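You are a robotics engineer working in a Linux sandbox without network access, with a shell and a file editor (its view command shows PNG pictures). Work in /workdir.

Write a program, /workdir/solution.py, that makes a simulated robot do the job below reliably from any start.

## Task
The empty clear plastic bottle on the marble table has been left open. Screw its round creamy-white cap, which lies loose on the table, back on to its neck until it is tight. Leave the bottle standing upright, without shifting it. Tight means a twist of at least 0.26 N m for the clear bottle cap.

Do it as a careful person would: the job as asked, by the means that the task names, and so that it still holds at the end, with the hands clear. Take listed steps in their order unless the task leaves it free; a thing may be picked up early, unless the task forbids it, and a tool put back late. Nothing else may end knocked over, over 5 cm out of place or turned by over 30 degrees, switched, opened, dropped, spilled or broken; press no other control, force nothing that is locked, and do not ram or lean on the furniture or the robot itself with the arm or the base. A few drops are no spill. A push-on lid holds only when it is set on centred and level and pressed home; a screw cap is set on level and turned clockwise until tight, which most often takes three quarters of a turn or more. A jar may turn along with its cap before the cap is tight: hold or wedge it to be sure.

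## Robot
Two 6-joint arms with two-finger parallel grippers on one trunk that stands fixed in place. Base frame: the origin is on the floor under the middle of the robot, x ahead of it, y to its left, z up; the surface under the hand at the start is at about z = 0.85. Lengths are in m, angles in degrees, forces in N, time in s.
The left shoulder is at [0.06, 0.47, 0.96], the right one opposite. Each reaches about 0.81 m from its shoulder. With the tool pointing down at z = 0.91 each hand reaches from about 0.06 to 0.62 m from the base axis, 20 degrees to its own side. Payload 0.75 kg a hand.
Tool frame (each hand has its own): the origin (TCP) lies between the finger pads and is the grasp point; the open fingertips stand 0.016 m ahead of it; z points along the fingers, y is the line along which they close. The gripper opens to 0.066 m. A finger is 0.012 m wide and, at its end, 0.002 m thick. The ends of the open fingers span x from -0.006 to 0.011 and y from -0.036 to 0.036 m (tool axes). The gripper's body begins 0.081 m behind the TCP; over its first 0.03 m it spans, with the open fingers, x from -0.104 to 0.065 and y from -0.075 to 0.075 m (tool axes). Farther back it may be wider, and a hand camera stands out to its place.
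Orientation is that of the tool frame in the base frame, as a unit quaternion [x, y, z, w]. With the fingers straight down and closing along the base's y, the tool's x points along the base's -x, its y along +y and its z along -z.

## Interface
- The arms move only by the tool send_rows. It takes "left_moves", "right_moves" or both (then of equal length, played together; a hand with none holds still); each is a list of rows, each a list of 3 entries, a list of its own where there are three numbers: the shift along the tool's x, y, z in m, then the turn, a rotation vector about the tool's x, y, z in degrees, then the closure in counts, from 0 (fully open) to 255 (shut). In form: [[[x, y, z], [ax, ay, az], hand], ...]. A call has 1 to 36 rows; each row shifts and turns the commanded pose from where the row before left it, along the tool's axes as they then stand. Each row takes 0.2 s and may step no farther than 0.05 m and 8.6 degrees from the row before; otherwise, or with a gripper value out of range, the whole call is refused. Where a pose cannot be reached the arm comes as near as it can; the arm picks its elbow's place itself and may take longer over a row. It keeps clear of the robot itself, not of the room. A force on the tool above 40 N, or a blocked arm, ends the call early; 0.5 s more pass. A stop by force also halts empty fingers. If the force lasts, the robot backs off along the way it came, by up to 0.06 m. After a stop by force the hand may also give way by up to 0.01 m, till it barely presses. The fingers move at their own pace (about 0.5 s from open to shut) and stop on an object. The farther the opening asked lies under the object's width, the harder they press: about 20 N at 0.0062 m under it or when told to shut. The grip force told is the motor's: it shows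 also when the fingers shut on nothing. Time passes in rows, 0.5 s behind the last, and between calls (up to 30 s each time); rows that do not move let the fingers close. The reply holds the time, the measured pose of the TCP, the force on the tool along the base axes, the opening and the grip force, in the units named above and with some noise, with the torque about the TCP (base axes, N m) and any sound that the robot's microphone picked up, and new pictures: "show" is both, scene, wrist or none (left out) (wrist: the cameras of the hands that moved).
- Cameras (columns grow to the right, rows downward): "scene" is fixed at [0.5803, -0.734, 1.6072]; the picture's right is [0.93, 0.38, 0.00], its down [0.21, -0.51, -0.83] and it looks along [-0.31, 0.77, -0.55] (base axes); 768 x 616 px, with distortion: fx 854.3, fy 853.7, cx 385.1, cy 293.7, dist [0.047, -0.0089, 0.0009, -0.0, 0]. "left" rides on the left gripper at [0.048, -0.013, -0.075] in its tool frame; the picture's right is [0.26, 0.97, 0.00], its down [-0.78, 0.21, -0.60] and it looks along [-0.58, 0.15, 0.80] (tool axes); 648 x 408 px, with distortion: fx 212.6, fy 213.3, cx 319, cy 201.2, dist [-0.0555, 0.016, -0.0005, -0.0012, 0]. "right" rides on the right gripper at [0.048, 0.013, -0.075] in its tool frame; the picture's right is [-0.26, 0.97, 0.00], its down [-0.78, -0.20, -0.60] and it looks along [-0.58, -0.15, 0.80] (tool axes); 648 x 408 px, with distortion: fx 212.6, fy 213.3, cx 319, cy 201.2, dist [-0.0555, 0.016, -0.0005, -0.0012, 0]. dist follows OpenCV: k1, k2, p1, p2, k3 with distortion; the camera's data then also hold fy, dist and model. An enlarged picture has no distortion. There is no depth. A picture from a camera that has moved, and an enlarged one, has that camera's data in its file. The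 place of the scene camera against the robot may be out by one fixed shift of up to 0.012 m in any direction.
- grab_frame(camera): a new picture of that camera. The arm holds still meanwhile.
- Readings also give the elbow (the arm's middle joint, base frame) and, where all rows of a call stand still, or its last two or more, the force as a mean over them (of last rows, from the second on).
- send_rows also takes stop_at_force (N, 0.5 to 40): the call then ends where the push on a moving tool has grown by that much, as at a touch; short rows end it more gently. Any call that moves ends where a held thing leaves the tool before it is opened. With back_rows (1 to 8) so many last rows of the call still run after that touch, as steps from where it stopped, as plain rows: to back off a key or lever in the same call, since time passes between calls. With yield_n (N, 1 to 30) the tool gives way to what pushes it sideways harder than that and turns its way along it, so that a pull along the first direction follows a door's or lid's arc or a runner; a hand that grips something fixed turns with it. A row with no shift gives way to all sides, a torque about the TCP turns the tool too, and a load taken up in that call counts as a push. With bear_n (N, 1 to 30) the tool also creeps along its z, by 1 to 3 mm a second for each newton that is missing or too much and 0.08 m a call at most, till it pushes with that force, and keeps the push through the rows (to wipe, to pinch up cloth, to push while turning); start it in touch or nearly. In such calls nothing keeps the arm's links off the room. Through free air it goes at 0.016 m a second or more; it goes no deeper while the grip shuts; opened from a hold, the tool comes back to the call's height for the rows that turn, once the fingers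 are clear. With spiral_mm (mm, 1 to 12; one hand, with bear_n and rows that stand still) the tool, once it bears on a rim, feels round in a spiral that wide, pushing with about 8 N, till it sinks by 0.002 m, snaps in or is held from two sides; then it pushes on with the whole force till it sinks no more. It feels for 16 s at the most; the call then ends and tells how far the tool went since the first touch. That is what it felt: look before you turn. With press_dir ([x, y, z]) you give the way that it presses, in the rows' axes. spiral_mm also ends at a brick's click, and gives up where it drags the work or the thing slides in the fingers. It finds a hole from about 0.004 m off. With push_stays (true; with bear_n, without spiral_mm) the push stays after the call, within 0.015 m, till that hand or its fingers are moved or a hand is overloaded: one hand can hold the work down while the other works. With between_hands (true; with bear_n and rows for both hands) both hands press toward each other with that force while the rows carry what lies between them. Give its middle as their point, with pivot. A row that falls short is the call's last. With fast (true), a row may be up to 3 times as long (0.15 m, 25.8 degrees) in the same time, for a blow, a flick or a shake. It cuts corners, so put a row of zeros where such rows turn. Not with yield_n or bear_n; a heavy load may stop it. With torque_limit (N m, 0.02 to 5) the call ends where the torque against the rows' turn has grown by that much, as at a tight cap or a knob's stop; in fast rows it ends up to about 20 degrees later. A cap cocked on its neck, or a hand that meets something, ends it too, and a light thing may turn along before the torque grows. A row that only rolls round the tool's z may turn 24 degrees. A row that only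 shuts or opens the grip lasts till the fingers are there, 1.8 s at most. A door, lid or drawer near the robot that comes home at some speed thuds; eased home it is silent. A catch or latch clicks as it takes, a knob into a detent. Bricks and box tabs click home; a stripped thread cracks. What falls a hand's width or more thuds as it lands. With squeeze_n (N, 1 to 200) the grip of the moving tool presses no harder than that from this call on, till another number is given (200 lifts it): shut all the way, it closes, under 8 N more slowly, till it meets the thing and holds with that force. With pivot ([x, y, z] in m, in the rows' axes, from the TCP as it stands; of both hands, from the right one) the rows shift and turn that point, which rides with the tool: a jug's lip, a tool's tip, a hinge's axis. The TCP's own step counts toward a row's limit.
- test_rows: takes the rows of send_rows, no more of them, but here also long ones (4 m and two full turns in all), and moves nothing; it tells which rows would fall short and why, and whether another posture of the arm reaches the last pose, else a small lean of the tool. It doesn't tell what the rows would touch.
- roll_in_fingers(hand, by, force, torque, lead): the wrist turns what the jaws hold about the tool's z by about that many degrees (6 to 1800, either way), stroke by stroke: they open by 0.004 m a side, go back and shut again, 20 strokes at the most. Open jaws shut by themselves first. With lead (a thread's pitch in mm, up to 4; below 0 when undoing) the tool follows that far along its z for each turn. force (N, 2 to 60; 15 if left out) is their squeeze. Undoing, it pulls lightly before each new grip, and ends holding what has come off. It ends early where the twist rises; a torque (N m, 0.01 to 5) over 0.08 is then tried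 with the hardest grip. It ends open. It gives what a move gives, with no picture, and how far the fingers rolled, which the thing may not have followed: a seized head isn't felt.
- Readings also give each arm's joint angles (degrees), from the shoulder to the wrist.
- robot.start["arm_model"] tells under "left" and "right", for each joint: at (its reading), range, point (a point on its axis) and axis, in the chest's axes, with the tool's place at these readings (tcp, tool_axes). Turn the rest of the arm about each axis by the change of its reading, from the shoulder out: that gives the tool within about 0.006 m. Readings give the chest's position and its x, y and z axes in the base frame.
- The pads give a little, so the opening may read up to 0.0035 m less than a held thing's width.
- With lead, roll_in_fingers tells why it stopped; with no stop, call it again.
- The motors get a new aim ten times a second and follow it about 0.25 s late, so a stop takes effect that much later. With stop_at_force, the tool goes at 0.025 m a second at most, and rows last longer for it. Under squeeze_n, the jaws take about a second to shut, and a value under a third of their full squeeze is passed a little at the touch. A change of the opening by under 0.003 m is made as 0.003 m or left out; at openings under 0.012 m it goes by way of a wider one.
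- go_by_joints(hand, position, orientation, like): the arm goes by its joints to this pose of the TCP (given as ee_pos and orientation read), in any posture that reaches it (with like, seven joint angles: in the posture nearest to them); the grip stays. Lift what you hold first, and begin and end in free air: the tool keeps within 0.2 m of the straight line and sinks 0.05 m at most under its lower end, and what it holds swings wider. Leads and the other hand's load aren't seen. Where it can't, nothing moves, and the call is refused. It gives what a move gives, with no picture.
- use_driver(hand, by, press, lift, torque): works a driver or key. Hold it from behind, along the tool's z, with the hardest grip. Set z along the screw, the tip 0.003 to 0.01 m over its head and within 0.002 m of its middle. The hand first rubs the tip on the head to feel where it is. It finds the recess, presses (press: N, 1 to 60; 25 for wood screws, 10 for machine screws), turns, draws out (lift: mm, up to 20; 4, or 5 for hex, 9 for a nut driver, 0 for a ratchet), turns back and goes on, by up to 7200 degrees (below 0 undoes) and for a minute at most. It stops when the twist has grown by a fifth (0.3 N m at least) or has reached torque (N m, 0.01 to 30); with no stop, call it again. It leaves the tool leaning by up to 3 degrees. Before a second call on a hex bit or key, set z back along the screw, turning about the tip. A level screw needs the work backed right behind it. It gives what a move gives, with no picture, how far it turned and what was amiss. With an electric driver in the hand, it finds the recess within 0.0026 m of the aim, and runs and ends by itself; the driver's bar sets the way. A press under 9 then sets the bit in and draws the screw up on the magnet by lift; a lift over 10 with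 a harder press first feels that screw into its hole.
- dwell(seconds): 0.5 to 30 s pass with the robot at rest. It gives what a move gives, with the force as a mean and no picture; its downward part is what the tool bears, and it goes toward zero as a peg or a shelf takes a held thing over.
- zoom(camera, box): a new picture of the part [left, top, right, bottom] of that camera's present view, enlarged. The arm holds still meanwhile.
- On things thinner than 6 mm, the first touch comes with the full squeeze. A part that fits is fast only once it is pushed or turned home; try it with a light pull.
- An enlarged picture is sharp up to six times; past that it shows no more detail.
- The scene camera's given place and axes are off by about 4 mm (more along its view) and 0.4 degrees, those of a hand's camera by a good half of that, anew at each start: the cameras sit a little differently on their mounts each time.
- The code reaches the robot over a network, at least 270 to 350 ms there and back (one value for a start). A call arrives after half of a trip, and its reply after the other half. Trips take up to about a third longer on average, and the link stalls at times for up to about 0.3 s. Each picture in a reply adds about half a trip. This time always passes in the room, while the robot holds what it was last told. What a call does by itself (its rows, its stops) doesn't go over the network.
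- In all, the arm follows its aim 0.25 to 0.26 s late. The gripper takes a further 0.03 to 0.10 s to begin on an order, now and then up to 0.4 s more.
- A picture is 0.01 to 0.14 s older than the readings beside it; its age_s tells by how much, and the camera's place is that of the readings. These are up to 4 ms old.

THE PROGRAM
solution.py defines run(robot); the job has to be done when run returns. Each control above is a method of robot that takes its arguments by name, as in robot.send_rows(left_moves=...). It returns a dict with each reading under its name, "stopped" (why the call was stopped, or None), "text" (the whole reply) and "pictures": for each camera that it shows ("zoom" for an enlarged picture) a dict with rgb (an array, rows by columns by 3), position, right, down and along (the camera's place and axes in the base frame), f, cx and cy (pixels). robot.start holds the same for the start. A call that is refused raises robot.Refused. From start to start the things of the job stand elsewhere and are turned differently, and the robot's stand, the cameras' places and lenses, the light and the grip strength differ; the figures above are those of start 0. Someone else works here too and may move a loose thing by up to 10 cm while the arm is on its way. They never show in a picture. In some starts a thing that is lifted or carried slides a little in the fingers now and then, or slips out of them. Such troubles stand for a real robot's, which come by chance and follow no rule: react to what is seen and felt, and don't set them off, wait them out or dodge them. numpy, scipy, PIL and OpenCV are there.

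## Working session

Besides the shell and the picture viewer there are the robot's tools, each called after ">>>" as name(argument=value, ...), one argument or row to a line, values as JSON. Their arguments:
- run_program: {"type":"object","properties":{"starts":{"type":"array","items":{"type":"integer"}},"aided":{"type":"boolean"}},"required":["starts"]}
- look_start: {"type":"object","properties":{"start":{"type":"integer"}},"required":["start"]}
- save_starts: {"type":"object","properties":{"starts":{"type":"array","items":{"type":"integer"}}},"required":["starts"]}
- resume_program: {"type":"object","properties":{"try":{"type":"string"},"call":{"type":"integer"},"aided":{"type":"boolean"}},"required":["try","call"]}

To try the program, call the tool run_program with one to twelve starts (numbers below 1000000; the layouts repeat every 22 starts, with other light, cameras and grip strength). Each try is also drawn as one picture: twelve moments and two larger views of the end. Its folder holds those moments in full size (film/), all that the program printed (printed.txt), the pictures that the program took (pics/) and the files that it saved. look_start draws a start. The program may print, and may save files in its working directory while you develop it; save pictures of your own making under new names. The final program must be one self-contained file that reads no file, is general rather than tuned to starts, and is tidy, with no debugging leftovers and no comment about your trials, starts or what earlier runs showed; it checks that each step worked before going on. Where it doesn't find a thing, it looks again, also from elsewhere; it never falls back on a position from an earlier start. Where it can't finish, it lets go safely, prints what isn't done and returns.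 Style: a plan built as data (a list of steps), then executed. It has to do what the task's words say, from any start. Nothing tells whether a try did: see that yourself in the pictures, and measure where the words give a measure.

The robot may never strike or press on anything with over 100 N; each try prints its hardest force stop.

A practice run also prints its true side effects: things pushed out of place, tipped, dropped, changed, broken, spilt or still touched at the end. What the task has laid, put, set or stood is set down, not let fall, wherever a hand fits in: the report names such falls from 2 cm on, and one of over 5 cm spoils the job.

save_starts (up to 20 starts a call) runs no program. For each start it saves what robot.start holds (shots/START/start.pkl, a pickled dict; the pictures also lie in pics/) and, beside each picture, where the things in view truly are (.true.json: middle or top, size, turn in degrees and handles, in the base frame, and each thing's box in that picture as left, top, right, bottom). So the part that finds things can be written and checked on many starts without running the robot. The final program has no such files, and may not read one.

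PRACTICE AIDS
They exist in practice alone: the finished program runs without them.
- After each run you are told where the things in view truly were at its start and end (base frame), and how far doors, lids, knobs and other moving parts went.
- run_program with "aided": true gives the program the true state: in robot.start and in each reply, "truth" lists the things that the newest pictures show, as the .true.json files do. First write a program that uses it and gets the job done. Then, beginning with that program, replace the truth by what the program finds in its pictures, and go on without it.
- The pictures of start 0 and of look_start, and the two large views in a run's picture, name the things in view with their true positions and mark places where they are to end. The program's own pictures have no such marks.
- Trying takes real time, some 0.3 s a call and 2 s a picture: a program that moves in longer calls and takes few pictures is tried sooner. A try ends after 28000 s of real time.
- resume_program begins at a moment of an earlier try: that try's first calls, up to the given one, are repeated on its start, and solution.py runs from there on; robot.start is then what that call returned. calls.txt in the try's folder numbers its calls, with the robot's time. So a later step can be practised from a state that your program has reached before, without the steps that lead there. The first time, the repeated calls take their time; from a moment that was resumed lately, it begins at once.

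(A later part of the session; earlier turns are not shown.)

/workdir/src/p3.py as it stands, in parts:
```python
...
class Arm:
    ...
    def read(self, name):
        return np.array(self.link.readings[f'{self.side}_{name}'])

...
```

```bash
cd /workdir && wc -l src/*.py && cat src/p1.py src/p2.py
```

```text
   46 src/hook.py
   82 src/p1.py
  246 src/p2.py
  241 src/p3.py
  239 src/p4.py
    7 src/x1.py
  861 total
"""Screw the loose cap on to the clear bottle.

One hand holds the bottle by its shoulder; the other fetches the cap, sets it on the neck and
turns it tight.  Both things are found by fitting their edges in the pictures.  The bottle, seen
from above, also shows how each hand truly stands, which the motors' readings do not.
Lengths are in m and angles in degrees, unless a name or a comment says otherwise.
"""
from dataclasses import dataclass
from typing import Callable

import cv2
import numpy as np
from scipy.spatial import cKDTree
from scipy.spatial.transform import Rotation

UP = np.array([0.0, 0.0, 1.0])
TABLE = 0.85

# Heights over the bottle's foot, and the cap's size.
COLLAR, MOUTH, CAP_SEAT, HOLD_HEIGHT = 0.096, 0.112, 0.103, 0.085
CAP_HEIGHT, CAP_WIDTH = 0.016, 0.0425


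class Failed(Exception):
    """A step did not work out. `resume` names the step to go on from, if not the usual one."""

    def __init__(self, reason, resume=None):
        super().__init__(reason)
        self.resume = resume


# ---------------------------------------------------------------- geometry

def unit(v):
    return v / np.linalg.norm(v, axis=-1, keepdims=True)


def length(v):
    return float(np.linalg.norm(v))


def turn(vector):
    """Rotation matrix of a rotation vector."""
    return Rotation.from_rotvec(vector, degrees=True).as_matrix()


def turn_vector(matrix):
    return Rotation.from_matrix(matrix).as_rotvec(degrees=True)


def upright(axis):
    """The smallest rotation that makes an axis vertical."""
    return Rotation.align_vectors([UP], [axis])[0].as_matrix()


def tilt_of(axis):
    return float(np.degrees(np.arccos(np.clip(axis[2], -1, 1))))


def bearing(v):
    return float(np.degrees(np.arctan2(v[1], v[0])))


def wrap(angle):
    return (angle + 180) % 360 - 180


def hand_axes(heading, lean=0.0, roll=0.0):
    """Fingers down, then tipped forward along the heading by lean, then rolled clockwise."""
    return turn(heading * UP) @ turn([0, 180 - lean, 0]) @ turn(roll * UP)


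def box_points(low, high):
    """Points that fill a box given in mm."""
    sides = [np.linspace(a, b, int(np.ceil((b - a) / 14)) + 1) for a, b in zip(low, high)]
    return np.stack(np.meshgrid(*sides), -1).reshape(-1, 3) / 1000


def gap(points, others):
    return float(cKDTree(others).query(points)[0].min())


# ---------------------------------------------------------------- shapes
# A shape is a table of edge points: position, tangent, and a sign that tells which side of the
# edge is the brighter one (0: either).  A round thing's own x axis points at the camera.

def ring(height, radius, count, first=0, last=360, sign=0):
    """Edge points on a level circle, given in mm."""
    angle = np.radians(first + (np.arange(count) + 0.5) / count * (last - first))
    c, s, one = np.cos(angle), np.sin(angle), np.ones(count)
    return np.c_[radius * c / 1000, radius * s / 1000, height * one / 1000, -s, c, 0 * one, sign * one]


def outline(corners, eye, count, sign=0, cut=None):
    """Edge points on the outline of a convex body, without the edges between `cut` corners."""
    rays = corners - eye
    along = unit(rays.mean(0))
    across = unit(np.cross(along, np.eye(3)[np.argmin(np.abs(along))]))
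    flat = np.c_[rays @ across, rays @ np.cross(along, across)] / (rays @ along)[:, None]
    a = cv2.convexHull((flat * 1000).astype(np.float32), returnPoints=False)[:, 0]
    b = np.roll(a, -1)
    if cut is not None:
        keep = ~(cut[a] & cut[b])
        a, b = a[keep], b[keep]
    arc = np.r_[0, np.cumsum(np.linalg.norm(flat[b] - flat[a], axis=1))]
    at = (np.arange(count) + 0.5) / count * arc[-1]
    k = np.searchsorted(arc, at) - 1
    step = corners[b[k]] - corners[a[k]]
    share = (at - arc[k]) / (arc[k + 1] - arc[k])
    return np.c_[corners[a[k]] + step * share[:, None], unit(step), np.full(count, sign)]


BOTTLE_PROFILE = [(0, 33), (1.5, 36.3), (5, 37), (58, 37), (62.5, 36), (66, 34), (89, 19)]
BOTTLE_BODY = np.vstack([ring(h, r, 120)[:, :3] for h, r in BOTTLE_PROFILE])
BOTTLE_SKIN = np.vstack([ring(h, np.interp(h, [60, 88], [37, 22]), 24)[:, :3] for h in range(0, 113, 8)])
HAND_BODY = np.vstack([box_points(*box) for box in [
    ((-10, -45, -15), (15, 45, 16)),      # fingertips
    ((-22, -60, -75), (30, 60, -35)),     # fingers
    ((-38, -75, -125), (38, 75, -78)),    # rail and motor
    ((-35, -35, -230), (35, 35, -125)),   # wrist
    ((30, -32, -105), (68, 32, -62)),     # camera
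    ((-112, -30, -135), (-38, 30, -81)),  # mount on the other side
]])


def bottle_edges(eye):
    """Outline, collar, the ring in the base, and the far rim of the mouth."""
    return np.vstack([outline(BOTTLE_BODY, eye, 64), ring(95.7, 21.2, 40), ring(96, 18.5, 28),
                      ring(3, 24.25, 40), ring(112.3, 18.5, 12, 110, 250)])


def cap_edges(eye):
    """The bright top and, as far as the side shows, its ribs and lower rim."""
    parts = [ring(15.6, 21.2, 48, sign=-1)]
    count = int(16 * min(1.0, 2 * (eye[0] - 0.022) / max(eye[2], 1e-3)))
    if count > 4:
        ribs = ring(7, 21.8, count, -50, 50)
        ribs[:, 3:6] = UP
        parts += [ribs, ring(0, 21.8, count, -65, 65)]
    return np.vstack(parts)


def finger_edges(eye, opening):
    """Outline of the two dark wedges that are a hand's fingertips, in the tool frame."""
    parts = []
    for side in (1, -1):
        corners = np.array([[x, side * (opening * 500 + 0.1 * d + t), 16 - d] for d in (0, 35)
                            for x in (-1 - 0.27 * d, 9 + 0.22 * d) for t in (0, 1.3 + 0.36 * d)]) / 1000
        parts.append(outline(corners, eye, 60, sign=1, cut=corners[:, 2] < 0))
    return np.vstack(parts)


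@dataclass(frozen=True)
class Thing:
    name: str
    edges: Callable
    key: float     # height of its clearest edges
    middle: float  # height of its middle
    size: float    # radius of a ball that holds it
    sure: float    # edge score from which a fit counts


BOTTLE = Thing('bottle', bottle_edges, key=0.09, middle=0.058, size=0.055, sure=0.36)
CAP = Thing('cap', cap_edges, key=0.016, middle=0.008, size=0.026, sure=0.56)


# ---------------------------------------------------------------- fitting shapes to pictures

class Picture:
    """A picture with its camera, and the directions of its edges."""

    def __init__(self, data, eye, axes, contrast=0.001):
        self.data, self.eye, self.axes, self.contrast = data, eye, axes, contrast
        self.grey = np.log(data['rgb'].astype(np.float32).mean(2) + 25)
        self.fields = {}

    def pixel(self, points):
        d = self.data
        p = ((np.asarray(points) - self.eye) @ self.axes.T).astype(np.float32)
        depth = np.maximum(p[..., 2], 1e-3)
        a, b = p[..., 0] / depth, p[..., 1] / depth
        if 'dist' in d:
            k1, k2, p1, p2, _ = (float(k) for k in d['dist'])
            r = np.minimum(a * a + b * b, 4)
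            k = 1 + r * (k1 + k2 * r)
            a, b = a * k + 2 * p1 * a * b + p2 * (r + 2 * a * a), b * k + p1 * (r + 2 * b * b) + 2 * p2 * a * b
        return np.stack([a * d['f'] + d['cx'], b * d.get('fy', d['f']) + d['cy']], -1).astype(np.float32)

    def shows(self, points):
        pixels = self.pixel(points)
        return ((pixels > 0) & (pixels < self.grey.shape[::-1])).all(-1)

    def scale(self, point):
        """Pixels per metre at a point."""
        return self.data['f'] / max((point - self.eye) @ self.axes[2], 0.02)

    def field(self, spread):
        """Edge directions without and with their sign; a faint edge counts nearly like a strong one."""
        spread = round(spread * 2) / 2
        if not self.fields:
            smooth = cv2.GaussianBlur(self.grey, (0, 0), 1.0)
            gx, gy = cv2.Sobel(smooth, cv2.CV_32F, 1, 0), cv2.Sobel(smooth, cv2.CV_32F, 0, 1)
            size = np.hypot(gx, gy) + 1e-9
            weight = 1 / (size + 2 * np.median(size) + self.contrast)
            layers = [(gx * gx - gy * gy) / size, 2 * gx * gy / size, gx, gy]
            self.fields[0] = (np.dstack(layers) * weight[..., None]).astype(np.float32)
        if spread not in self.fields:
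            self.fields[spread] = cv2.GaussianBlur(self.fields[0], (0, 0), spread)
        return self.fields[spread]

    def support(self, edges, origins, frames, spread):
        """For each of some like poses of a shape: how well the picture's edges follow it, up to 1."""
        pixels = self.pixel(origins[:, None] + edges[:, :3] @ frames)
        seen = cv2.remap(self.field(spread), pixels, None, cv2.INTER_LINEAR)
        mid = len(origins) // 2
        ahead = (edges[:, :3] + 3e-4 * edges[:, 3:6]) @ (frames if frames.ndim == 2 else frames[mid])
        tx, ty = unit(self.pixel(origins[mid] + ahead) - pixels[mid] + 1e-6).T
        sign = edges[:, 6]
        wanted = np.c_[(sign == 0) * (ty * ty - tx * tx), (sign == 0) * -2 * tx * ty, sign * ty, -sign * tx]
        return seen.reshape(len(origins), -1) @ wanted.ravel().astype(np.float32) / len(edges)


@dataclass
class Fit:
    foot: np.ndarray
    axis: np.ndarray = None
    score: float = 0.0

    def at(self, height):
        return self.foot + height * self.axis


def best_of(fits):
    return max(fits, key=lambda fit: fit.score)


def facing(foot, axis, eye):
    """Axes, as rows, of a round thing whose x points at the camera."""
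    x = eye - foot
    x = unit(x - (x * axis).sum(-1, keepdims=True) * axis)
    return np.stack([x, np.cross(axis, x), np.broadcast_to(axis, x.shape)], -2)


def climb(score, start, spread, seed=0, count=240, rounds=9):
    """Maximise a score by the cross-entropy method."""
    random = np.random.default_rng(seed)
    mean, root = np.array(start, float), np.diag(spread)
    for _ in range(rounds):
        tries = mean + random.standard_normal((count, len(mean))) @ root.T
        tries[count // 2] = mean
        best = tries[np.argsort(-score(tries))[:count // 8]]
        mean = best.mean(0)
        root = np.linalg.cholesky(0.7 * np.cov(best.T) + 0.3 * root @ root.T + 1e-16 * np.eye(len(mean)))
    return mean, float(score(mean[None])[0])


def refine(picture, thing, fit, doubt, blur, seed=0):
    """Improve a pose. `doubt` is how far it may be off across the view, along it, and in tilt."""
    frame = facing(fit.foot, fit.axis, picture.eye)
    edges = thing.edges(frame @ (picture.eye - fit.foot))
    centre = fit.at(thing.key)
    ray = unit(centre - picture.eye)
    shifts = np.array([frame[1], np.cross(ray, frame[1]), ray])

    def pose(x):
        axis = unit(fit.axis + x[..., 3:] @ frame[:2])
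        return centre + x[..., :3] @ shifts - thing.key * axis, axis

    def score(x):
        feet, axes = pose(x)
        return picture.support(edges, feet, facing(feet, axes, picture.eye), blur)

    across, along, tilt = doubt
    best, value = climb(score, np.zeros(5), [across, across, along, np.radians(tilt), np.radians(tilt)], seed)
    return Fit(*pose(best), value)


def fit_near(picture, thing, guess, doubt, tries=4):
    """The best pose near a guess, coarse to fine."""
    blur = max(1.0, 0.0007 * picture.scale(guess.foot))
    fine = (0.0007, min(doubt[1], 0.002), min(doubt[2], 1.0))
    coarse = [refine(picture, thing, guess, doubt, blur, seed) for seed in range(tries)]
    return best_of(refine(picture, thing, fit, fine, 0.5) for fit in coarse)


def likely_places(picture, thing, centre, reach, most):
    """The places on the table round a centre that look most like the thing."""
    tile = 0.09
    cells = np.arange(-tile / 2, tile / 2, 0.003)
    patch = np.stack(np.meshgrid(cells, cells, [0]), -1).reshape(-1, 3)
    count = int(np.ceil(reach / tile - 0.5))
    feet, values = [], []
    for i in range(-count, count + 1):
        for j in range(-count, count + 1):
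            middle = centre + [tile * i, tile * j, 0]
            if picture.shows(middle + patch[::29]).any():
                frame = facing(middle, UP, picture.eye)
                edges = thing.edges(frame @ (picture.eye - middle))
                feet.extend(middle + patch)
                values.extend(picture.support(edges, middle + patch, frame, 0.0015 * picture.scale(middle)))
    feet, values, places = np.array(feet), np.array(values), []
    while len(places) < most and len(values):
        places.append(Fit(feet[np.argmax(values)], UP))
        far = np.linalg.norm(feet - places[-1].foot, axis=1) > 0.015
        feet, values = feet[far], values[far]
    return places


def fit_fingers(pictures, position, axes, opening, doubt):
    """The pose of a hand whose fingertips the pictures show, and the fit's score."""
    shapes = [finger_edges(axes.T @ (picture.eye - position), opening) for picture in pictures]

    def scorer(blur):
        def score(x):
            frames = np.swapaxes(turn(x[:, 3:]) @ axes, 1, 2)
            values = [p.support(s, position + x[:, :3], frames, blur) for p, s in zip(pictures, shapes)]
            return np.mean(values, 0) - 2e-4 * (x[:, 3:] ** 2).sum(1)
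        return score

    fits = []
    for seed in range(4):
        x, _ = climb(scorer(10), np.zeros(6), [doubt] * 3 + [1] * 3, seed, count=500)
        x, _ = climb(scorer(3), x, [0.001] * 3 + [1.5] * 3, seed)
        fits.append(climb(scorer(1), x, [0.0004] * 3 + [0.7] * 3, seed))
    x, score = max(fits, key=lambda fit: fit[1])
    return position + x[:3], turn(x[3:]) @ axes, score
```

```bash
cd /workdir && cat src/p3.py
```

```text
# ---------------------------------------------------------------- the robot

class Link:
    """The robot, with its newest readings."""

    def __init__(self, robot):
        self.robot, self.readings = robot, dict(robot.start)

    def call(self, control, **arguments):
        reply = getattr(self.robot, control)(**arguments)
        self.readings.update(reply)
        return reply


class Camera:
    """The fixed camera."""
    doubt = (0.003, 0.002, 0.2)

    def __init__(self, link, name):
        self.link, self.name = link, name

    def place(self, eye, axes):
        return eye, axes

    def take(self, control, **arguments):
        data, = self.link.call(control, camera=self.name, **arguments)['pictures'].values()
        axes = Rotation.from_matrix(np.array([data['right'], data['down'], data['along']])).as_matrix()
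        return Picture(data, *self.place(np.array(data['position'], float), axes))

    def frame(self):
        return self.take('grab_frame')

    def close_up(self, frame, point, radius):
        """An enlarged picture of the ball round a point; `frame` is this camera's whole view."""
        size = np.array(frame.grey.shape[::-1])
        rim = frame.pixel(point + radius * np.vstack([frame.axes[:2], -frame.axes[:2]]))
        half = size * np.clip((np.ptp(rim, axis=0) / size).max(), 1 / 6, 0.98) / 2
        middle = np.clip((rim.min(0) + rim.max(0)) / 2, half, size - half)
        return self.take('zoom', box=[int(v) for v in (*(middle - half), *(middle + half))])


class HandCamera(Camera):
    """A hand's camera; `shift` is where it truly sits against its given place, in the tool frame."""
    doubt = (0.004, 0.006, 2.5)

    def __init__(self, arm):
        super().__init__(arm.link, arm.side)
        self.arm, self.shift = arm, np.zeros(3)

    def place(self, eye, axes):
        tcp, tool = self.arm.pose()
        return tcp + self.arm.level @ (eye - tcp) + tool @ self.shift, axes @ self.arm.level.T


class Arm:
    """One arm. Orientations are true ones: `level` turns what the motors read into them."""
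    JOINTS = [0, 1, 3, 4, 5, 6]
    SLACK = np.array([0.05, 0.8, 0.4, 0.1, 0.15, 0.1])  # half the play that friction leaves a joint
    NIMBLE = [0, 3, 4, 5]                                # the joints with little of it
    WRIST, REACH = 0.2, 0.59                             # TCP to wrist, and wrist to shoulder at most

    def __init__(self, link, side):
        self.link, self.side = link, side
        model, chest = link.readings['arm_model'][side], np.array(link.readings['chest position'])
        self.home_joints = np.array(model['at'])[self.JOINTS]
        self.joint_axes = unit(np.array(model['axis'])[self.JOINTS])
        self.joint_points = np.array(model['point'])[self.JOINTS] + chest
        self.limits = np.array(model['range'])[self.JOINTS]
        self.home = np.array(model['tcp']) + chest, Rotation.from_matrix(np.array(model['tool_axes']).T).as_matrix()
        self.shoulder = self.joint_points[1]
        self.level = np.eye(3)
        self.camera = HandCamera(self)
        self.closure = 0
        self.aim = self.joints()                          # the joint angles last commanded
        self.sag = np.array([0, -0.4, 0, 0, -0.1, 0])     # aim less angle, in the middle of the play

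    def read(self, name):
        return np.array(self.link.readings[f'{self.side}_{name}'])

    def pose(self):
        return self.read('ee_pos'), self.level @ Rotation.from_quat(self.read('orientation')).as_matrix()

    def heading(self, point):
        return bearing(point - self.shoulder)

    # Kinematics

    def forward(self, joints):
        """Position, orientation and Jacobian (per radian) of the tool."""
        rotation, shift, axes, points = np.eye(3), np.zeros(3), [], []
        for axis, point, step in zip(self.joint_axes, self.joint_points,
                                     turn(self.joint_axes * (joints - self.home_joints)[:, None])):
            axes.append(rotation @ axis)
            points.append(rotation @ point + shift)
            shift = shift + rotation @ (point - step @ point)
            rotation = rotation @ step
        position = rotation @ self.home[0] + shift
        jacobian = np.vstack([np.cross(axes, position - np.array(points)).T, np.transpose(axes)])
        return position, self.level @ rotation @ self.home[1], jacobian

    def inverse(self, position, axes, joints):
        """The joint angles near the given ones for a pose, or None."""
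        weight = np.array([1, 1, 1, 0.2, 0.2, 0.2])
        for _ in range(60):
            at, facing_now, jacobian = self.forward(joints)
            error = weight * np.r_[position - at, np.radians(self.level.T @ turn_vector(axes @ facing_now.T))]
            if length(error) < 2e-5:
                return joints
            jacobian = weight[:, None] * jacobian
            step = np.degrees(np.linalg.solve(jacobian.T @ jacobian + 1e-5 * np.eye(6), jacobian.T @ error))
            joints = joints + step / max(1, np.abs(step).max() / 15)
        return None

    def joints(self):
        read = self.read('joint angles')[self.JOINTS]
        exact = self.inverse(*self.pose(), read)
        return read if exact is None else exact

    def reaches(self, position, axes):
        return length(position - self.WRIST * (self.level.T @ axes)[:, 2] - self.shoulder) < self.REACH

    def posture(self, position, axes):
        """Joint angles for a pose, with the elbow up and the forearm unrolled."""
        swivel = self.home_joints[0] + self.joint_axes[0, 2] * (self.heading(position) - self.heading(self.home[0]))
        for pitch in (80, -45):
            joints = self.inverse(position, axes, np.array([swivel, 15, 85, 0, pitch, 0.0]))
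            if joints is not None:
                joints = wrap(joints)
                if abs(joints[3]) < 80 and (joints > self.limits[:, 0]).all() and (joints < self.limits[:, 1]).all():
                    return joints
        raise Failed(f'the {self.side} hand cannot reach {np.round(position, 2)}')

    def leaning(self, position, roll=0.0):
        """The steepest orientation in which the hand reaches a position."""
        for lean in range(0, 80, 2):
            axes = hand_axes(self.heading(position), lean, roll)
            if self.reaches(position, axes):
                break
        return position, axes

    def body(self, position, axes):
        """Points that fill the hand and the forearm at a pose."""
        wrist = position - self.WRIST * axes[:, 2]
        forearm = wrist + np.outer(np.linspace(0, 0.5, 10), self.shoulder - wrist)
        rods = [forearm + offset for offset in 0.035 * np.vstack([np.eye(3), -np.eye(3)])]
        return np.vstack([position + HAND_BODY @ axes.T, *rods])

    # Motion

    def send(self, aims, **options):
        """Run the joints through a list of aims. Gives the last reply."""
        poses = [self.forward(aim)[:2] for aim in [self.aim, *aims]]
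        rows = [[(old.T @ (to - at)).tolist(), turn_vector(old.T @ new).tolist(), self.closure]
                for (at, old), (to, new) in zip(poses, poses[1:])]
        before = self.joints()
        for first in range(0, len(rows), 36):
            reply = self.link.call('send_rows', **{f'{self.side}_moves': rows[first:first + 36]}, **options)
            if reply['stopped'] or 'out of reach' in reply['text']:
                self.aim = self.joints()
                return reply
        self.aim = np.array(aims[-1])
        now = self.joints()
        if 'bear_n' in options:
            self.aim = now + self.sag
        else:
            lag, moved = self.aim - now, now - before
            self.sag = np.where(np.abs(moved) > 0.2, lag - np.sign(moved) * self.SLACK, self.sag)
            self.sag = np.clip(self.sag, lag - 1.5 * self.SLACK, lag + 1.5 * self.SLACK)
        return reply

    def drive(self, aims, step):
        """Move through free air along aims, in rows no longer than step."""
        path = [self.aim]
        for aim in aims:
            start, count = path[-1], 1
            while True:
                piece = np.linspace(start, aim, count + 1)
                poses = [self.forward(joints) for joints in piece]
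                if all(length(a[0] - b[0]) < step and length(turn_vector(a[1].T @ b[1])) < 8.4
                       for a, b in zip(poses, poses[1:])):
                    break
                count += 1 + count // 4
            path.extend(piece[1:])
        reply = self.send(path[1:] + path[-1:])
        if reply['stopped']:
            raise Failed(f'the {self.side} hand was stopped on its way')

    def aim_for(self, joints):
        return joints + self.sag + self.SLACK * np.clip((joints - self.joints()) / 0.1, -1, 1)

    def swing(self, position, axes, step=0.04):
        """Go to a pose by the joints."""
        self.drive([self.aim_for(self.posture(position, axes))], step)

    def slide(self, position, axes, step=0.025):
        """Go to a pose in a straight line."""
        start, old = self.pose()
        first = joints = self.joints()
        rotation = turn_vector(old.T @ axes)
        count = int(max(length(position - start) / 0.02, length(rotation) / 8)) + 1
        path = []
        for share in np.arange(1, count + 1) / count:
            joints = self.inverse(start + share * (position - start), old @ turn(share * rotation), joints)
            if joints is None:
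                raise Failed(f'the {self.side} hand cannot reach {np.round(position, 2)}')
            path.append(joints)
        self.drive([b + self.sag + self.SLACK * np.clip((b - a) / 0.1, -1, 1)
                    for a, b in zip([first, *path], path)], step)

    def settle(self, position, axes, across=0.0008, along=0.002, angle=0.7):
        """Work off what friction has left of a move, with the nimble joints alone where they will do."""
        for _ in range(8):
            at, now = self.pose()
            weight = np.zeros((6, 6))
            weight[:3, :3] = now.T / np.array([across, across, along])[:, None]
            weight[3:, 3:] = np.eye(3) / np.radians(angle)
            error = weight @ np.r_[position - at, np.radians(self.level.T @ turn_vector(axes @ now.T))]
            DBG('settle', self.side, (now.T @ (position - at) * 1000).round(1), turn_vector(now.T @ axes).round(1), self.sag.round(1))  #DBG
            if length(error[:3]) < 1 and length(error[3:]) < 1.2:
                return
            joints = self.joints()
            jacobian = weight @ self.forward(joints)[2]
            step = np.zeros(6)
            step[self.NIMBLE] = np.linalg.lstsq(jacobian[:, self.NIMBLE], error, rcond=None)[0]
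            if length(jacobian @ step - error) > 0.9:
                step = np.linalg.solve(jacobian.T @ jacobian + 10 * np.eye(6), jacobian.T @ error)
            step, lag = np.degrees(step), self.aim - joints
            lead = np.where(step > 0, np.maximum(lag, self.sag + self.SLACK), np.minimum(lag, self.sag - self.SLACK))
            self.drive([joints + np.where(np.abs(step) > 0.03, step + lead, self.sag)], 0.02)

    def go(self, position, axes, step=0.025, **tolerances):
        self.slide(position, axes, step)
        self.settle(position, axes, **tolerances)

    def grip(self, opening, squeeze=200):
        """Open or shut the fingers where the hand is. Gives the opening they came to."""
        self.closure = int(round(255 * (1 - opening / 0.066)))
        self.send([self.joints() + self.sag], squeeze_n=squeeze)
        return float(self.read('width'))
```

```bash
cd /workdir && cat src/p4.py src/hook.py src/x1.py; cat dev/lg; cat dev/fits.py
```

```text
# ---------------------------------------------------------------- the job

OPEN, SHUT = 0.066, 0.0
GRASP = np.array([0.0, 0.0, 0.012])  # where the cap's middle goes, in the tool frame
SEARCH_CENTRES = [(0.36, 0.0), (0.56, 0.0), (0.3, 0.24), (0.3, -0.24), (0.52, 0.24), (0.52, -0.24)]


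class Job:
    def __init__(self, robot):
        self.link = Link(robot)
        self.arms = [Arm(self.link, side) for side in ('left', 'right')]
        self.scene = Camera(self.link, 'scene')
        self.worker, self.holder = self.arms
        self.bottle = self.cap = None  # where their feet are
        self.holding = False           # whether the holder has the bottle

    # Looking

    def confirm(self, camera, frame, thing, guess, doubt=None):
        """Fit a thing in an enlarged picture of where it is thought to be. Gives the fit or None."""
        doubt = doubt or camera.doubt
        picture = camera.close_up(frame, guess.at(thing.middle), thing.size + 2 * doubt[0])
        fit = fit_near(picture, thing, guess, doubt)
        DBG.fit(picture, thing, fit, camera.name)  #DBG
        return fit if fit.score > thing.sure else None

    def search(self, camera, thing, centre, reach=0.13):
        """Look for a thing on the table round a centre. Gives the fit or None."""
        frame = camera.frame()
        if not frame.shows(centre + np.vstack([np.zeros(3), np.eye(3), -np.eye(3)]) * reach / 2).any():
            return None
        picture = camera.close_up(frame, centre + thing.middle * UP, reach + thing.size)
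        fits = [refine(picture, thing, place, camera.doubt, 1.0)
                for place in likely_places(picture, thing, centre, reach, 10)]
        DBG('search', thing.name, camera.name, centre, sorted([round(f.score, 2) for f in fits])[::-1])  #DBG
        for fit in sorted(fits, key=lambda fit: -fit.score)[:2]:
            if fit.score > 0.6 * thing.sure and (found := self.confirm(camera, frame, thing, fit)):
                return found
        return None

    def find(self, thing, last_seen):
        """Where a thing stands: by the fixed camera, or else by a hand's camera from above."""
        centres = [np.array([x, y, TABLE]) for x, y in SEARCH_CENTRES]
        if last_seen is not None:
            centres = [np.r_[last_seen[:2], TABLE], *sorted(centres, key=lambda c: length(c - last_seen))]
        for centre in centres:
            if fit := self.search(self.scene, thing, centre):
                ray = unit(fit.foot - self.scene.frame().eye)
                return fit.foot + ray * (TABLE - fit.foot[2]) / ray[2]
        for centre in centres:
            arm = self.worker if self.holding else min(self.arms, key=lambda a: length(a.shoulder - centre))
            arm.swing(*arm.leaning(centre + 0.27 * UP + 0.13 * unit(arm.shoulder - centre) * [1, 1, 0]))
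            fit = self.search(arm.camera, thing, centre)
            self.park(arm)
            if fit:
                return np.r_[fit.foot[:2], TABLE]
        raise Failed(f'the {thing.name} is nowhere to be seen')

    def view_bottle(self, position, roll, doubt, also=None):
        """Look at the bottle from above; this also levels the working hand. Gives picture and fit."""
        arm = self.worker
        arm.swing(*arm.leaning(position, roll))
        frame = arm.camera.frame()
        guess = Fit(self.bottle, UP)
        middle, radius = guess.at(BOTTLE.middle), BOTTLE.size + 2 * doubt[0]
        if also is not None:
            middle, radius = (middle + also) / 2, 0.08
        picture = arm.camera.close_up(frame, middle, radius)
        fit = fit_near(picture, BOTTLE, guess, doubt, tries=8)
        DBG.fit(picture, BOTTLE, fit, 'view')  #DBG
        if fit.score < BOTTLE.sure * (0.75 if self.holding else 1):
            raise Failed('the bottle is not where it was', resume='find the bottle')
        tcp, correction = arm.pose()[0], upright(fit.axis)
        arm.level = correction @ arm.level
        self.bottle = tcp + correction @ (fit.foot - tcp)
        return Picture(picture.data, tcp + correction @ (picture.eye - tcp), picture.axes @ correction.T, 1.5)

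    def view_holder(self, doubt):
        """How far the holder truly stands from where it reads, against the bottle; this also levels it."""
        position, axes = self.holder.pose()
        back = -unit(axes[:, 2] * [1, 1, 0])
        middle_roll = wrap(self.worker.heading(self.bottle) + 180 - bearing(back))
        rolls = np.clip([middle_roll - 50, middle_roll + 50], -165, 165)
        rolls = sorted(rolls, key=lambda roll: length(self.worker.posture(*self.worker.leaning(
            self.bottle + 0.17 * UP, roll)) - self.worker.joints()))
        pictures, feet = [], []
        for roll in rolls:
            pictures.append(self.view_bottle(self.bottle + 0.17 * UP + 0.02 * back, roll, (0.003, 0.003, 1.0), position))
            feet.append(self.bottle)
        self.bottle = np.mean(feet, 0)
        for picture, foot in zip(pictures, feet):
            picture.eye = picture.eye + self.bottle - foot
        seen, seen_axes, score = fit_fingers(pictures, position + self.offset, axes, self.holder.read('width'), doubt)
        DBG.fingers(pictures, seen, seen_axes, self.holder.read('width'), score, position, axes)  #DBG
        if score < 0.2:
            raise Failed('the holding hand is not to be seen beside the bottle')
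        self.holder.level = seen_axes @ axes.T @ self.holder.level
        self.offset = seen - position

    # Moving about

    def park(self, arm):
        """Take a hand that is in free air up and out to its own side."""
        position, axes = arm.pose()
        if position[2] < TABLE + 0.21:
            target = np.r_[position[:2], TABLE + 0.22]
            arm.swing(*((target, axes) if arm.reaches(target, axes) else arm.leaning(target)))
        arm.swing(*arm.leaning(np.array([0.24, 0.6 * arm.shoulder[1], TABLE + 0.27])))

    def hold_pose(self, standoff, height=HOLD_HEIGHT):
        """The holder's pose, as it will read it, so far short of the bottle's axis."""
        axes = hand_axes(self.holder.heading(self.bottle), 88)
        return self.bottle + height * UP - standoff * unit(axes[:, 2] * [1, 1, 0]) - self.offset, axes

    # The steps

    def clear_view(self):
        for arm in self.arms:
            self.park(arm)

    def find_bottle(self):
        self.bottle = self.find(BOTTLE, self.bottle)
        self.worker, self.holder = sorted(self.arms, key=lambda arm: length(arm.shoulder - self.bottle))
        self.offset = np.zeros(3)

    def find_cap(self):
        self.cap = self.find(CAP, self.cap)

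    def survey_bottle(self):
        self.view_bottle(self.bottle + 0.21 * UP, 0, (0.01, 0.006, 3.0))
        self.view_bottle(self.bottle + 0.17 * UP, 0, (0.003, 0.003, 1.0))

    def hold_bottle(self):
        holder = self.holder
        position, axes = self.hold_pose(0.17, 0.16)
        holder.swing(position, axes)
        holder.slide(*self.hold_pose(0.075, HOLD_HEIGHT + 0.02))
        self.view_holder(0.01)
        holder.go(*self.hold_pose(0.04), across=0.002, along=0.004, angle=1.5)
        self.view_holder(0.002)
        holder.go(*self.hold_pose(0.0), step=0.01, across=0.0015, along=0.003, angle=1.2)
        DBG.truth('before grip')  #DBG
        width = holder.grip(SHUT, squeeze=5)
        DBG.truth(f'light grip {width}')  #DBG
        self.holding = True
        width = holder.grip(SHUT)
        DBG.truth(f'firm grip {width}')  #DBG
        holder.send([holder.aim] * 8, bear_n=4, press_dir=[1, 0, 0], push_stays=True)
        DBG.truth(f'pressed {holder.pose()[0]} {holder.read("contact_force")}')  #DBG

    def stroke_range(self):
        return (-165, -5) if self.worker.side == 'left' else (5, 165)

    def measure_neck(self):
        """Find the neck against the hand's roll axis: views from two sides cancel the camera's own error."""
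        arm, rows, places, tilts = self.worker, [], [], []
        for roll in self.stroke_range():
            self.view_bottle(self.bottle + 0.15 * UP, roll, (0.002, 0.002, 1.0))
            rows.append(np.c_[np.eye(3), -arm.pose()[1][:, :2]])
            places.append(self.bottle)
            tilts.append(arm.level)
        solution = np.linalg.lstsq(np.vstack(rows), np.concatenate(places), rcond=None)[0]
        self.bottle = solution[:3]
        arm.camera.shift[:2] += solution[3:]
        DBG('neck', places, solution, turn_vector(tilts[0]), turn_vector(tilts[1]))  #DBG
        arm.level = Rotation.from_matrix(np.array(tilts)).mean().as_matrix()

    def grasp_pose(self, arm, foot, swivel=0.0):
        """The steepest pose that has a cap at this place between the fingers."""
        for lean in range(0, 60):
            axes = hand_axes(arm.heading(foot) - swivel, lean)
            position = foot + CAP_HEIGHT / 2 * UP - axes @ GRASP
            if arm.reaches(position, axes):
                break
        return position, axes

    def pick_cap(self):
        arm = self.worker
        arm.swing(*arm.leaning(self.bottle + 0.22 * UP))
        for distance, doubt in ((0.15, (0.008, 0.006, 1.5)), (0.05, (0.003, 0.004, 1.5))):
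            position, axes = self.grasp_pose(arm, self.cap)
            (arm.swing if distance > 0.1 else arm.slide)(position - distance * axes[:, 2], axes)
            fit = self.confirm(arm.camera, arm.camera.frame(), CAP, Fit(self.cap, UP), doubt)
            if not fit:
                raise Failed('the cap is not where it was', resume='find the cap')
            self.cap = fit.at(CAP_HEIGHT) - CAP_HEIGHT * UP
        position, axes = self.grasp_pose(arm, self.cap)
        arm.go(position - 0.018 * axes[:, 2], axes, across=0.0015, along=0.003, angle=1.5)
        arm.go(position, axes, step=0.008, across=0.0015, along=0.002, angle=1.5)
        DBG.truth('before pick')  #DBG
        width = arm.grip(SHUT)
        DBG.truth(f'picked {width}')  #DBG
        if abs(width - CAP_WIDTH) > 0.003:
            raise Failed('the fingers did not get the cap')
        position, axes = arm.pose()
        self.carried = Fit(axes.T @ (self.cap - position), axes.T @ UP)
        self.carry_lean = tilt_of(-axes[:, 2])
        arm.slide(position - 0.03 * axes[:, 2], axes)

    def view_carried(self):
        arm = self.worker
        position, axes = arm.pose()
        guess = Fit(position + axes @ self.carried.foot, axes @ self.carried.axis)
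        fit = self.confirm(arm.camera, arm.camera.frame(), CAP, guess, (0.002, 0.002, 3.0))
        if fit:
            self.carried = Fit(axes.T @ (fit.foot - position), axes.T @ fit.axis)
            DBG('carried', self.carried.foot, np.degrees(self.carried.axis[:2]), self.carry_lean)  #DBG

    def carry_pose(self, foot, lean):
        axes = hand_axes(self.worker.heading(foot), lean)
        return foot + CAP_HEIGHT / 2 * UP - axes @ self.carried.at(CAP_HEIGHT / 2), axes

    def set_cap_on(self):
        arm = self.worker
        self.view_carried()
        position, axes = arm.pose()
        arm.swing(*arm.leaning(np.r_[position[:2], self.bottle[2] + 0.16]))
        lean = max(self.carry_lean, tilt_of(-arm.leaning(self.bottle + 0.145 * UP)[1][:, 2]))
        arm.swing(*self.carry_pose(self.bottle + (MOUTH + 0.025) * UP, lean))
        self.view_carried()
        arm.go(*self.carry_pose(self.bottle + (MOUTH + 0.005) * UP, lean), step=0.01)
        DBG.truth('hover')  #DBG
        down = arm.pose()[1].T @ -UP
        arm.send([arm.aim] * 12, bear_n=3, press_dir=down.tolist())
        position, axes = arm.pose()
        height = (position + axes @ self.carried.at(CAP_HEIGHT / 2) - self.bottle)[2] - CAP_HEIGHT / 2
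        DBG.truth(f'down {height}')  #DBG
        if height > CAP_SEAT + 0.005:
            arm.send([arm.aim] * 10, bear_n=5, spiral_mm=5, press_dir=down.tolist())
            position, axes = arm.pose()
            height = (position + axes @ self.carried.at(CAP_HEIGHT / 2) - self.bottle)[2] - CAP_HEIGHT / 2
            DBG.truth(f'spiral {height}')  #DBG
        arm.grip(0.058)
        DBG.truth('released')  #DBG
        position, axes = arm.pose()
        arm.slide(position + 0.025 * UP, axes)
        DBG.truth('lifted')  #DBG


import pickle as _pk, time as _time
np.set_printoptions(precision=4, suppress=True, linewidth=220)
class _Dbg:
    def __init__(s): s.f=open('log.txt','w'); s.log=[]; s.T={}; s.link=None; s.fits=[]; s.base=0
    def __call__(s,*a): print(f'[{s.base+len(s.log)-1}]',*a,file=s.f,flush=True)
    def rec(s,name,kw,r):
        for o in r.get('truth',[]) or []:
            if 'clear' in o['name']: s.T[o['name']]=o
        keep={k:v for k,v in r.items() if k not in('truth',)}
        s.log.append(dict(name=name,kw=kw,reply=keep,truth=dict(s.T),state={k:v for k,v in s.link.readings.items() if k not in('text','truth','arm_model','pictures')}))
        ex=[l for l in r['text'].split('\n') if not l.startswith(('left_','right_','chest','time')) and 'joints allow' not in l and 'f, cx' not in l and l!='taken' and 'stopped in' not in l]
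        if ex or r['stopped']: s('  #',name,r['stopped'],ex)
    def tr(s):
        return ' '.join(f"{k[-3:]}{o['centre']} y{o['yaw']} t{o['tilt']}" for k,o in sorted(s.T.items()))
    def truth(s,msg): s('T',msg,s.tr())
    def fit(s,p,thing,fit,tag):
        o=s.T.get('clear bottle' if thing.name=='bottle' else 'clear bottle cap'); e=''
        if o: e=((fit.at(0.056 if thing.name=='bottle' else 0.008)-o['centre'])*1000).round(1)
        s('fit',thing.name,tag,round(fit.score,2),fit.foot,np.degrees(fit.axis[:2]).round(1),e)
        F=facing(fit.foot,fit.axis,p.eye); s.fits.append((len(s.log)-1,f'{thing.name} {fit.score:.2f}',p.pixel(fit.foot+thing.edges(F@(p.eye-fit.foot))[:,:3]@F),dict(eye=p.eye,axes=p.axes,foot=fit.foot,axis=fit.axis)))
    def fingers(s,ps,a,A,w,sc,p,R):
        s('fingers',round(sc,2),(R.T@(a-p)*1000).round(1),turn_vector(R.T@A).round(1))
        for q in ps:
            i=[k for k,e in enumerate(s.log) if any(d is q.data for d in (e['reply'].get('pictures') or {}).values())][0]
            s.fits.append((i,f'fingers {sc:.2f}',q.pixel(a+finger_edges(A.T@(q.eye-a),w)[:,:3]@A.T),dict(eye=q.eye,axes=q.axes,p=a,R=A,w=w)))
    def save(s):
        for e in s.log:
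            for d in (e['reply'].get('pictures') or {}).values():
                if 'rgb' in d: d['jpg']=cv2.imencode('.jpg',d.pop('rgb'),[cv2.IMWRITE_JPEG_QUALITY,97])[1]
        _pk.dump(s.log,open('log.pkl','wb')); _pk.dump(s.fits,open('fits.pkl','wb'))
    def keep(s,job,name):
        d=dict(job={k:v for k,v in job.__dict__.items() if k not in('link','arms','scene','worker','holder')},worker=job.worker.side,T=s.T,call=s.base+len(s.log)-1,readings={k:v for k,v in job.link.readings.items() if k!='pictures'},
               arms=[({k:v for k,v in a.__dict__.items() if k not in('link','camera')},a.camera.shift) for a in job.arms])
        d['job']={k:(('Fit',v.foot,v.axis) if isinstance(v,Fit) else v) for k,v in d['job'].items()}
        _pk.dump(d,open(name+'.pkl','wb')); s('KEEP',name)
    def restore(s,robot,path):
        d=_pk.load(open(path,'rb')); job=Job(robot); s.base=d['call']; s.T={**d['T'],**s.T}; job.link.readings={**d['readings'],**job.link.readings}
        job.__dict__.update({k:(Fit(*v[1:]) if isinstance(v,tuple) and v and v[0]=='Fit' else v) for k,v in d['job'].items()})
        for a,(x,sh) in zip(job.arms,d['arms']): a.__dict__.update(x); a.camera.shift=sh
        job.worker,job.holder=job.arms if d['worker']=='left' else job.arms[::-1]
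        return job
DBG=_Dbg()
_init,_call=Link.__init__,Link.call
def _i(s,robot): _init(s,robot); DBG.link=s; DBG.rec('start',{},{**robot.start,'pictures':{}})
def _c(s,control,**kw): r=_call(s,control,**kw); DBG.rec(control,kw,r); return r
Link.__init__,Link.call=_i,_c
def run(robot):
    job=Job(robot)
    try:
        for name in 'clear_view find_bottle find_cap survey_bottle hold_bottle measure_neck pick_cap set_cap_on'.split():
            DBG('==',name,job.link.readings['time_s']); getattr(job,name)(); DBG.keep(job,name)
    except Failed as e: DBG('FAILED',e); print('FAILED',e)
    finally: DBG.save()
#!/bin/bash
cd /workdir; d=$(ls -d runs/${1}* | tail -1); echo $d; cat $d/log.txt | sed 's/  */ /g; s/, {}//g'
from dv import *
d=sorted(glob.glob(f'runs/{sys.argv[1]}'))[-1]; L=pickle.load(open(d+'/log.pkl','rb')); F=pickle.load(open(d+'/fits.pkl','rb'))
sel=F[slice(*[int(a) if a else None for a in sys.argv[2].split(':')])] if len(sys.argv)>2 else F
S=int(sys.argv[3]) if len(sys.argv)>3 else 300; ims=[];lab=[]
for i,name,u,_ in sel:
    im=cv2.imdecode(pic(L,i)['jpg'],1)[...,::-1]; H,W=im.shape[:2]
    lo=np.clip(u.min(0)-25,0,[W-20,H-20]).astype(int); hi=np.clip(u.max(0)+25,lo+20,[W,H]).astype(int); im=im[lo[1]:hi[1],lo[0]:hi[0]]; k=S/max(im.shape[:2])
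    im=cv2.resize(np.ascontiguousarray(im),None,fx=k,fy=k,interpolation=cv2.INTER_CUBIC)
    for p in np.clip((u-lo+.5)*k-.5,-999,9999): cv2.circle(im,(int(p[0]*16),int(p[1]*16)),12,(0,0,255),-1,cv2.LINE_AA,4)
    c=np.zeros((S+1,S+1,3),np.uint8); c[:im.shape[0],:im.shape[1]]=im; ims.append(c); lab.append(f'{i} {name}')
cv2.imwrite('view/a.png',mont(ims,min(len(ims),1800//S),None,lab))
```

```bash
cd /workdir && sed -i 's/ring(15.6, 21.2, 48, sign=-1)/ring(15.6, 21.2, 48, sign=1)/' src/p2.py && cat > dev/mk <<'EOF'
#!/bin/bash
cd /workdir; cat src/p1.py src/p2.py src/p3.py src/p4.py src/hook.py src/${1}.py > solution.py; python -c "import ast;ast.parse(open('solution.py').read())" && wc -l solution.py
EOF
chmod +x dev/mk; dev/mk x1
```

```text
861 solution.py
```

>>> run_program(
  starts=[0],
  aided=true,
)

```text
start 0: the program ran to its end; ended at 61 s after 43 calls; force stops 0; side effects: clear bottle is still touched; picture: runs/014_start0/film.png
truly, at the start (base frame, m): clear bottle middle [0.27, 0.092, 0.906], turned -170.0 degrees; clear bottle cap middle [0.47, 0.06, 0.858], turned -90.0 degrees; scale tare button middle [0.544, 0.115, 0.869], slid to -0.0 (shut 0.0, open 0.002); steel plate middle [0.583, -0.153, 0.864], turned -90.0 degrees; steel plate middle [0.583, -0.152, 0.86], turned -90.0 degrees; clean paper cup middle [0.55, 0.35, 0.892], turned -80.0 degrees; clean paper cup middle [0.54, 0.445, 0.892], turned -125.0 degrees; mint-stained paper cup middle [0.544, -0.316, 0.892], turned -90.0 degrees; scale middle [0.63, 0.17, 0.859], turned -90.0 degrees
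truly, at the end (base frame, m): clear bottle middle [0.27, 0.093, 0.906], turned -169.0 degrees; clear bottle cap middle [0.47, 0.06, 0.858], turned -90.0 degrees; scale tare button middle [0.544, 0.115, 0.869], slid to -0.0 (shut 0.0, open 0.002); scale middle [0.63, 0.17, 0.859], turned -90.0 degrees; clean paper cup middle [0.55, 0.35, 0.892], turned -80.0 degrees; steel plate middle [0.583, -0.153, 0.864], turned -90.0 degrees; steel plate middle [0.583, -0.152, 0.86], turned -90.0 degrees; clean paper cup middle [0.54, 0.445, 0.892], turned -125.0 degrees
truly, parts that move: scale tare button slides from 0 (shut) to 2 (open) mm: -0 at the start, -0 to -0 on the way, -0 at the end
FAILED the left hand cannot reach [0.47 0.06 1.02]
```

```bash
cd /workdir && dev/lg 014; python dev/fits.py 014_start0
```

```text
runs/014_start0
[0] == clear_view 0.0
[2] KEEP clear_view
[2] == find_bottle 4.7
[4] search bottle scene [0.36 0. 0.85] [0.49, 0.49, 0.48, 0.23, 0.19, 0.16, 0.15, 0.14, 0.14, 0.12]
[5] fit bottle scene 0.55 [0.2756 0.0868 0.8562] [ 1. -1.] [ 6.5 -6.2 6.2]
[6] KEEP find_bottle
[6] == find_cap 4.7
[8] search cap scene [0.36 0. 0.85] [0.63, 0.27, 0.26, 0.25, 0.24, 0.23, 0.23, 0.23, 0.22, 0.2]
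[9] fit cap scene 0.8 [0.4729 0.0651 0.8443] [-0.2 -1. ] [ 2.9 4.9 -5.7]
[10] KEEP find_cap
[10] == survey_bottle 4.7
[13] fit bottle view 0.59 [0.266 0.0941 0.8542] [0.1 0. ] [-3.8 2.1 4.2]
[16] fit bottle view 0.52 [0.2664 0.0935 0.8548] [0. 0.3] [-3.5 1.8 4.8]
[16] KEEP survey_bottle
[16] == hold_bottle 13.9
[21] fit bottle view 0.51 [0.2706 0.0882 0.8539] [-0.4 -0.1] [ 0.2 -3.9 3.9]
[24] fit bottle view 0.46 [0.2754 0.0898 0.8556] [-0.1 -0.6] [ 5.3 -2.8 5.5]
[24] fingers 0.22 [-9. 10.2 -3. ] [ 3.5 1.8 -4.5]
[25] settle right [-1.1 -4. -2.6] [ 0.1 0.2 -0.1] [-0.6 -0.1 0.3 -0.4 -0.3 0.6]
[26] settle right [-1.3 -0.1 -2.6] [ 0.1 0.1 -0.4] [-0.6 -0.1 0.3 -0.5 -0.5 0.2]
[29] fit bottle view 0.48 [0.275 0.0879 0.8545] [0.4 0.2] [ 5.4 -3.9 4.5]
[32] fit bottle view 0.47 [0.2703 0.0874 0.854 ] [-0.1 0.2] [ 0.1 -4.4 4. ]
[32] fingers 0.23 [-9.6 8.6 -6.4] [-1.9 -3. -1. ]
[33] settle right [-0.1 0.8 -0.1] [-0.1 0.4 0.1] [-0.6 -0.3 0.3 -0.7 0.1 0.5]
[33] T before grip tle[0.27, 0.092, 0.906] y-170.0 t0 cap[0.47, 0.06, 0.858] y-90.0 t0
[34] T light grip 0.0551 tle[0.273, 0.091, 0.906] y-170.0 t0 cap[0.47, 0.06, 0.858] y-90.0 t0
[35] T firm grip 0.0547 tle[0.272, 0.092, 0.907] y-170.0 t0 cap[0.47, 0.06, 0.858] y-90.0 t0
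[36] T pressed [0.2806 0.0924 0.9285] [-3.8 -8.8 11.2] tle[0.27, 0.093, 0.906] y-169.0 t1 cap[0.47, 0.06, 0.858] y-90.0 t0
[36] KEEP hold_bottle
[36] == measure_neck 48.5
[39] fit bottle view 0.43 [0.2739 0.0913 0.8539] [ 0.3 -0. ] [ 4.2 -1.7 3.9]
[42] fit bottle view 0.48 [0.2673 0.0942 0.8538] [0.1 0.5] [-2.6 1.6 3.8]
[42] neck [array([0.2746, 0.0912, 0.8539]), array([0.2675, 0.0954, 0.8538])] [ 0.2714 0.094 0.8538 -0.0034 0.0024] [-0.1617 -0.1607 -0.0036] [ 0.3285 -0.2295 -0.0044]
[42] KEEP measure_neck
[42] == pick_cap 58.5
[43] FAILED the left hand cannot reach [0.47 0.06 1.02]
```

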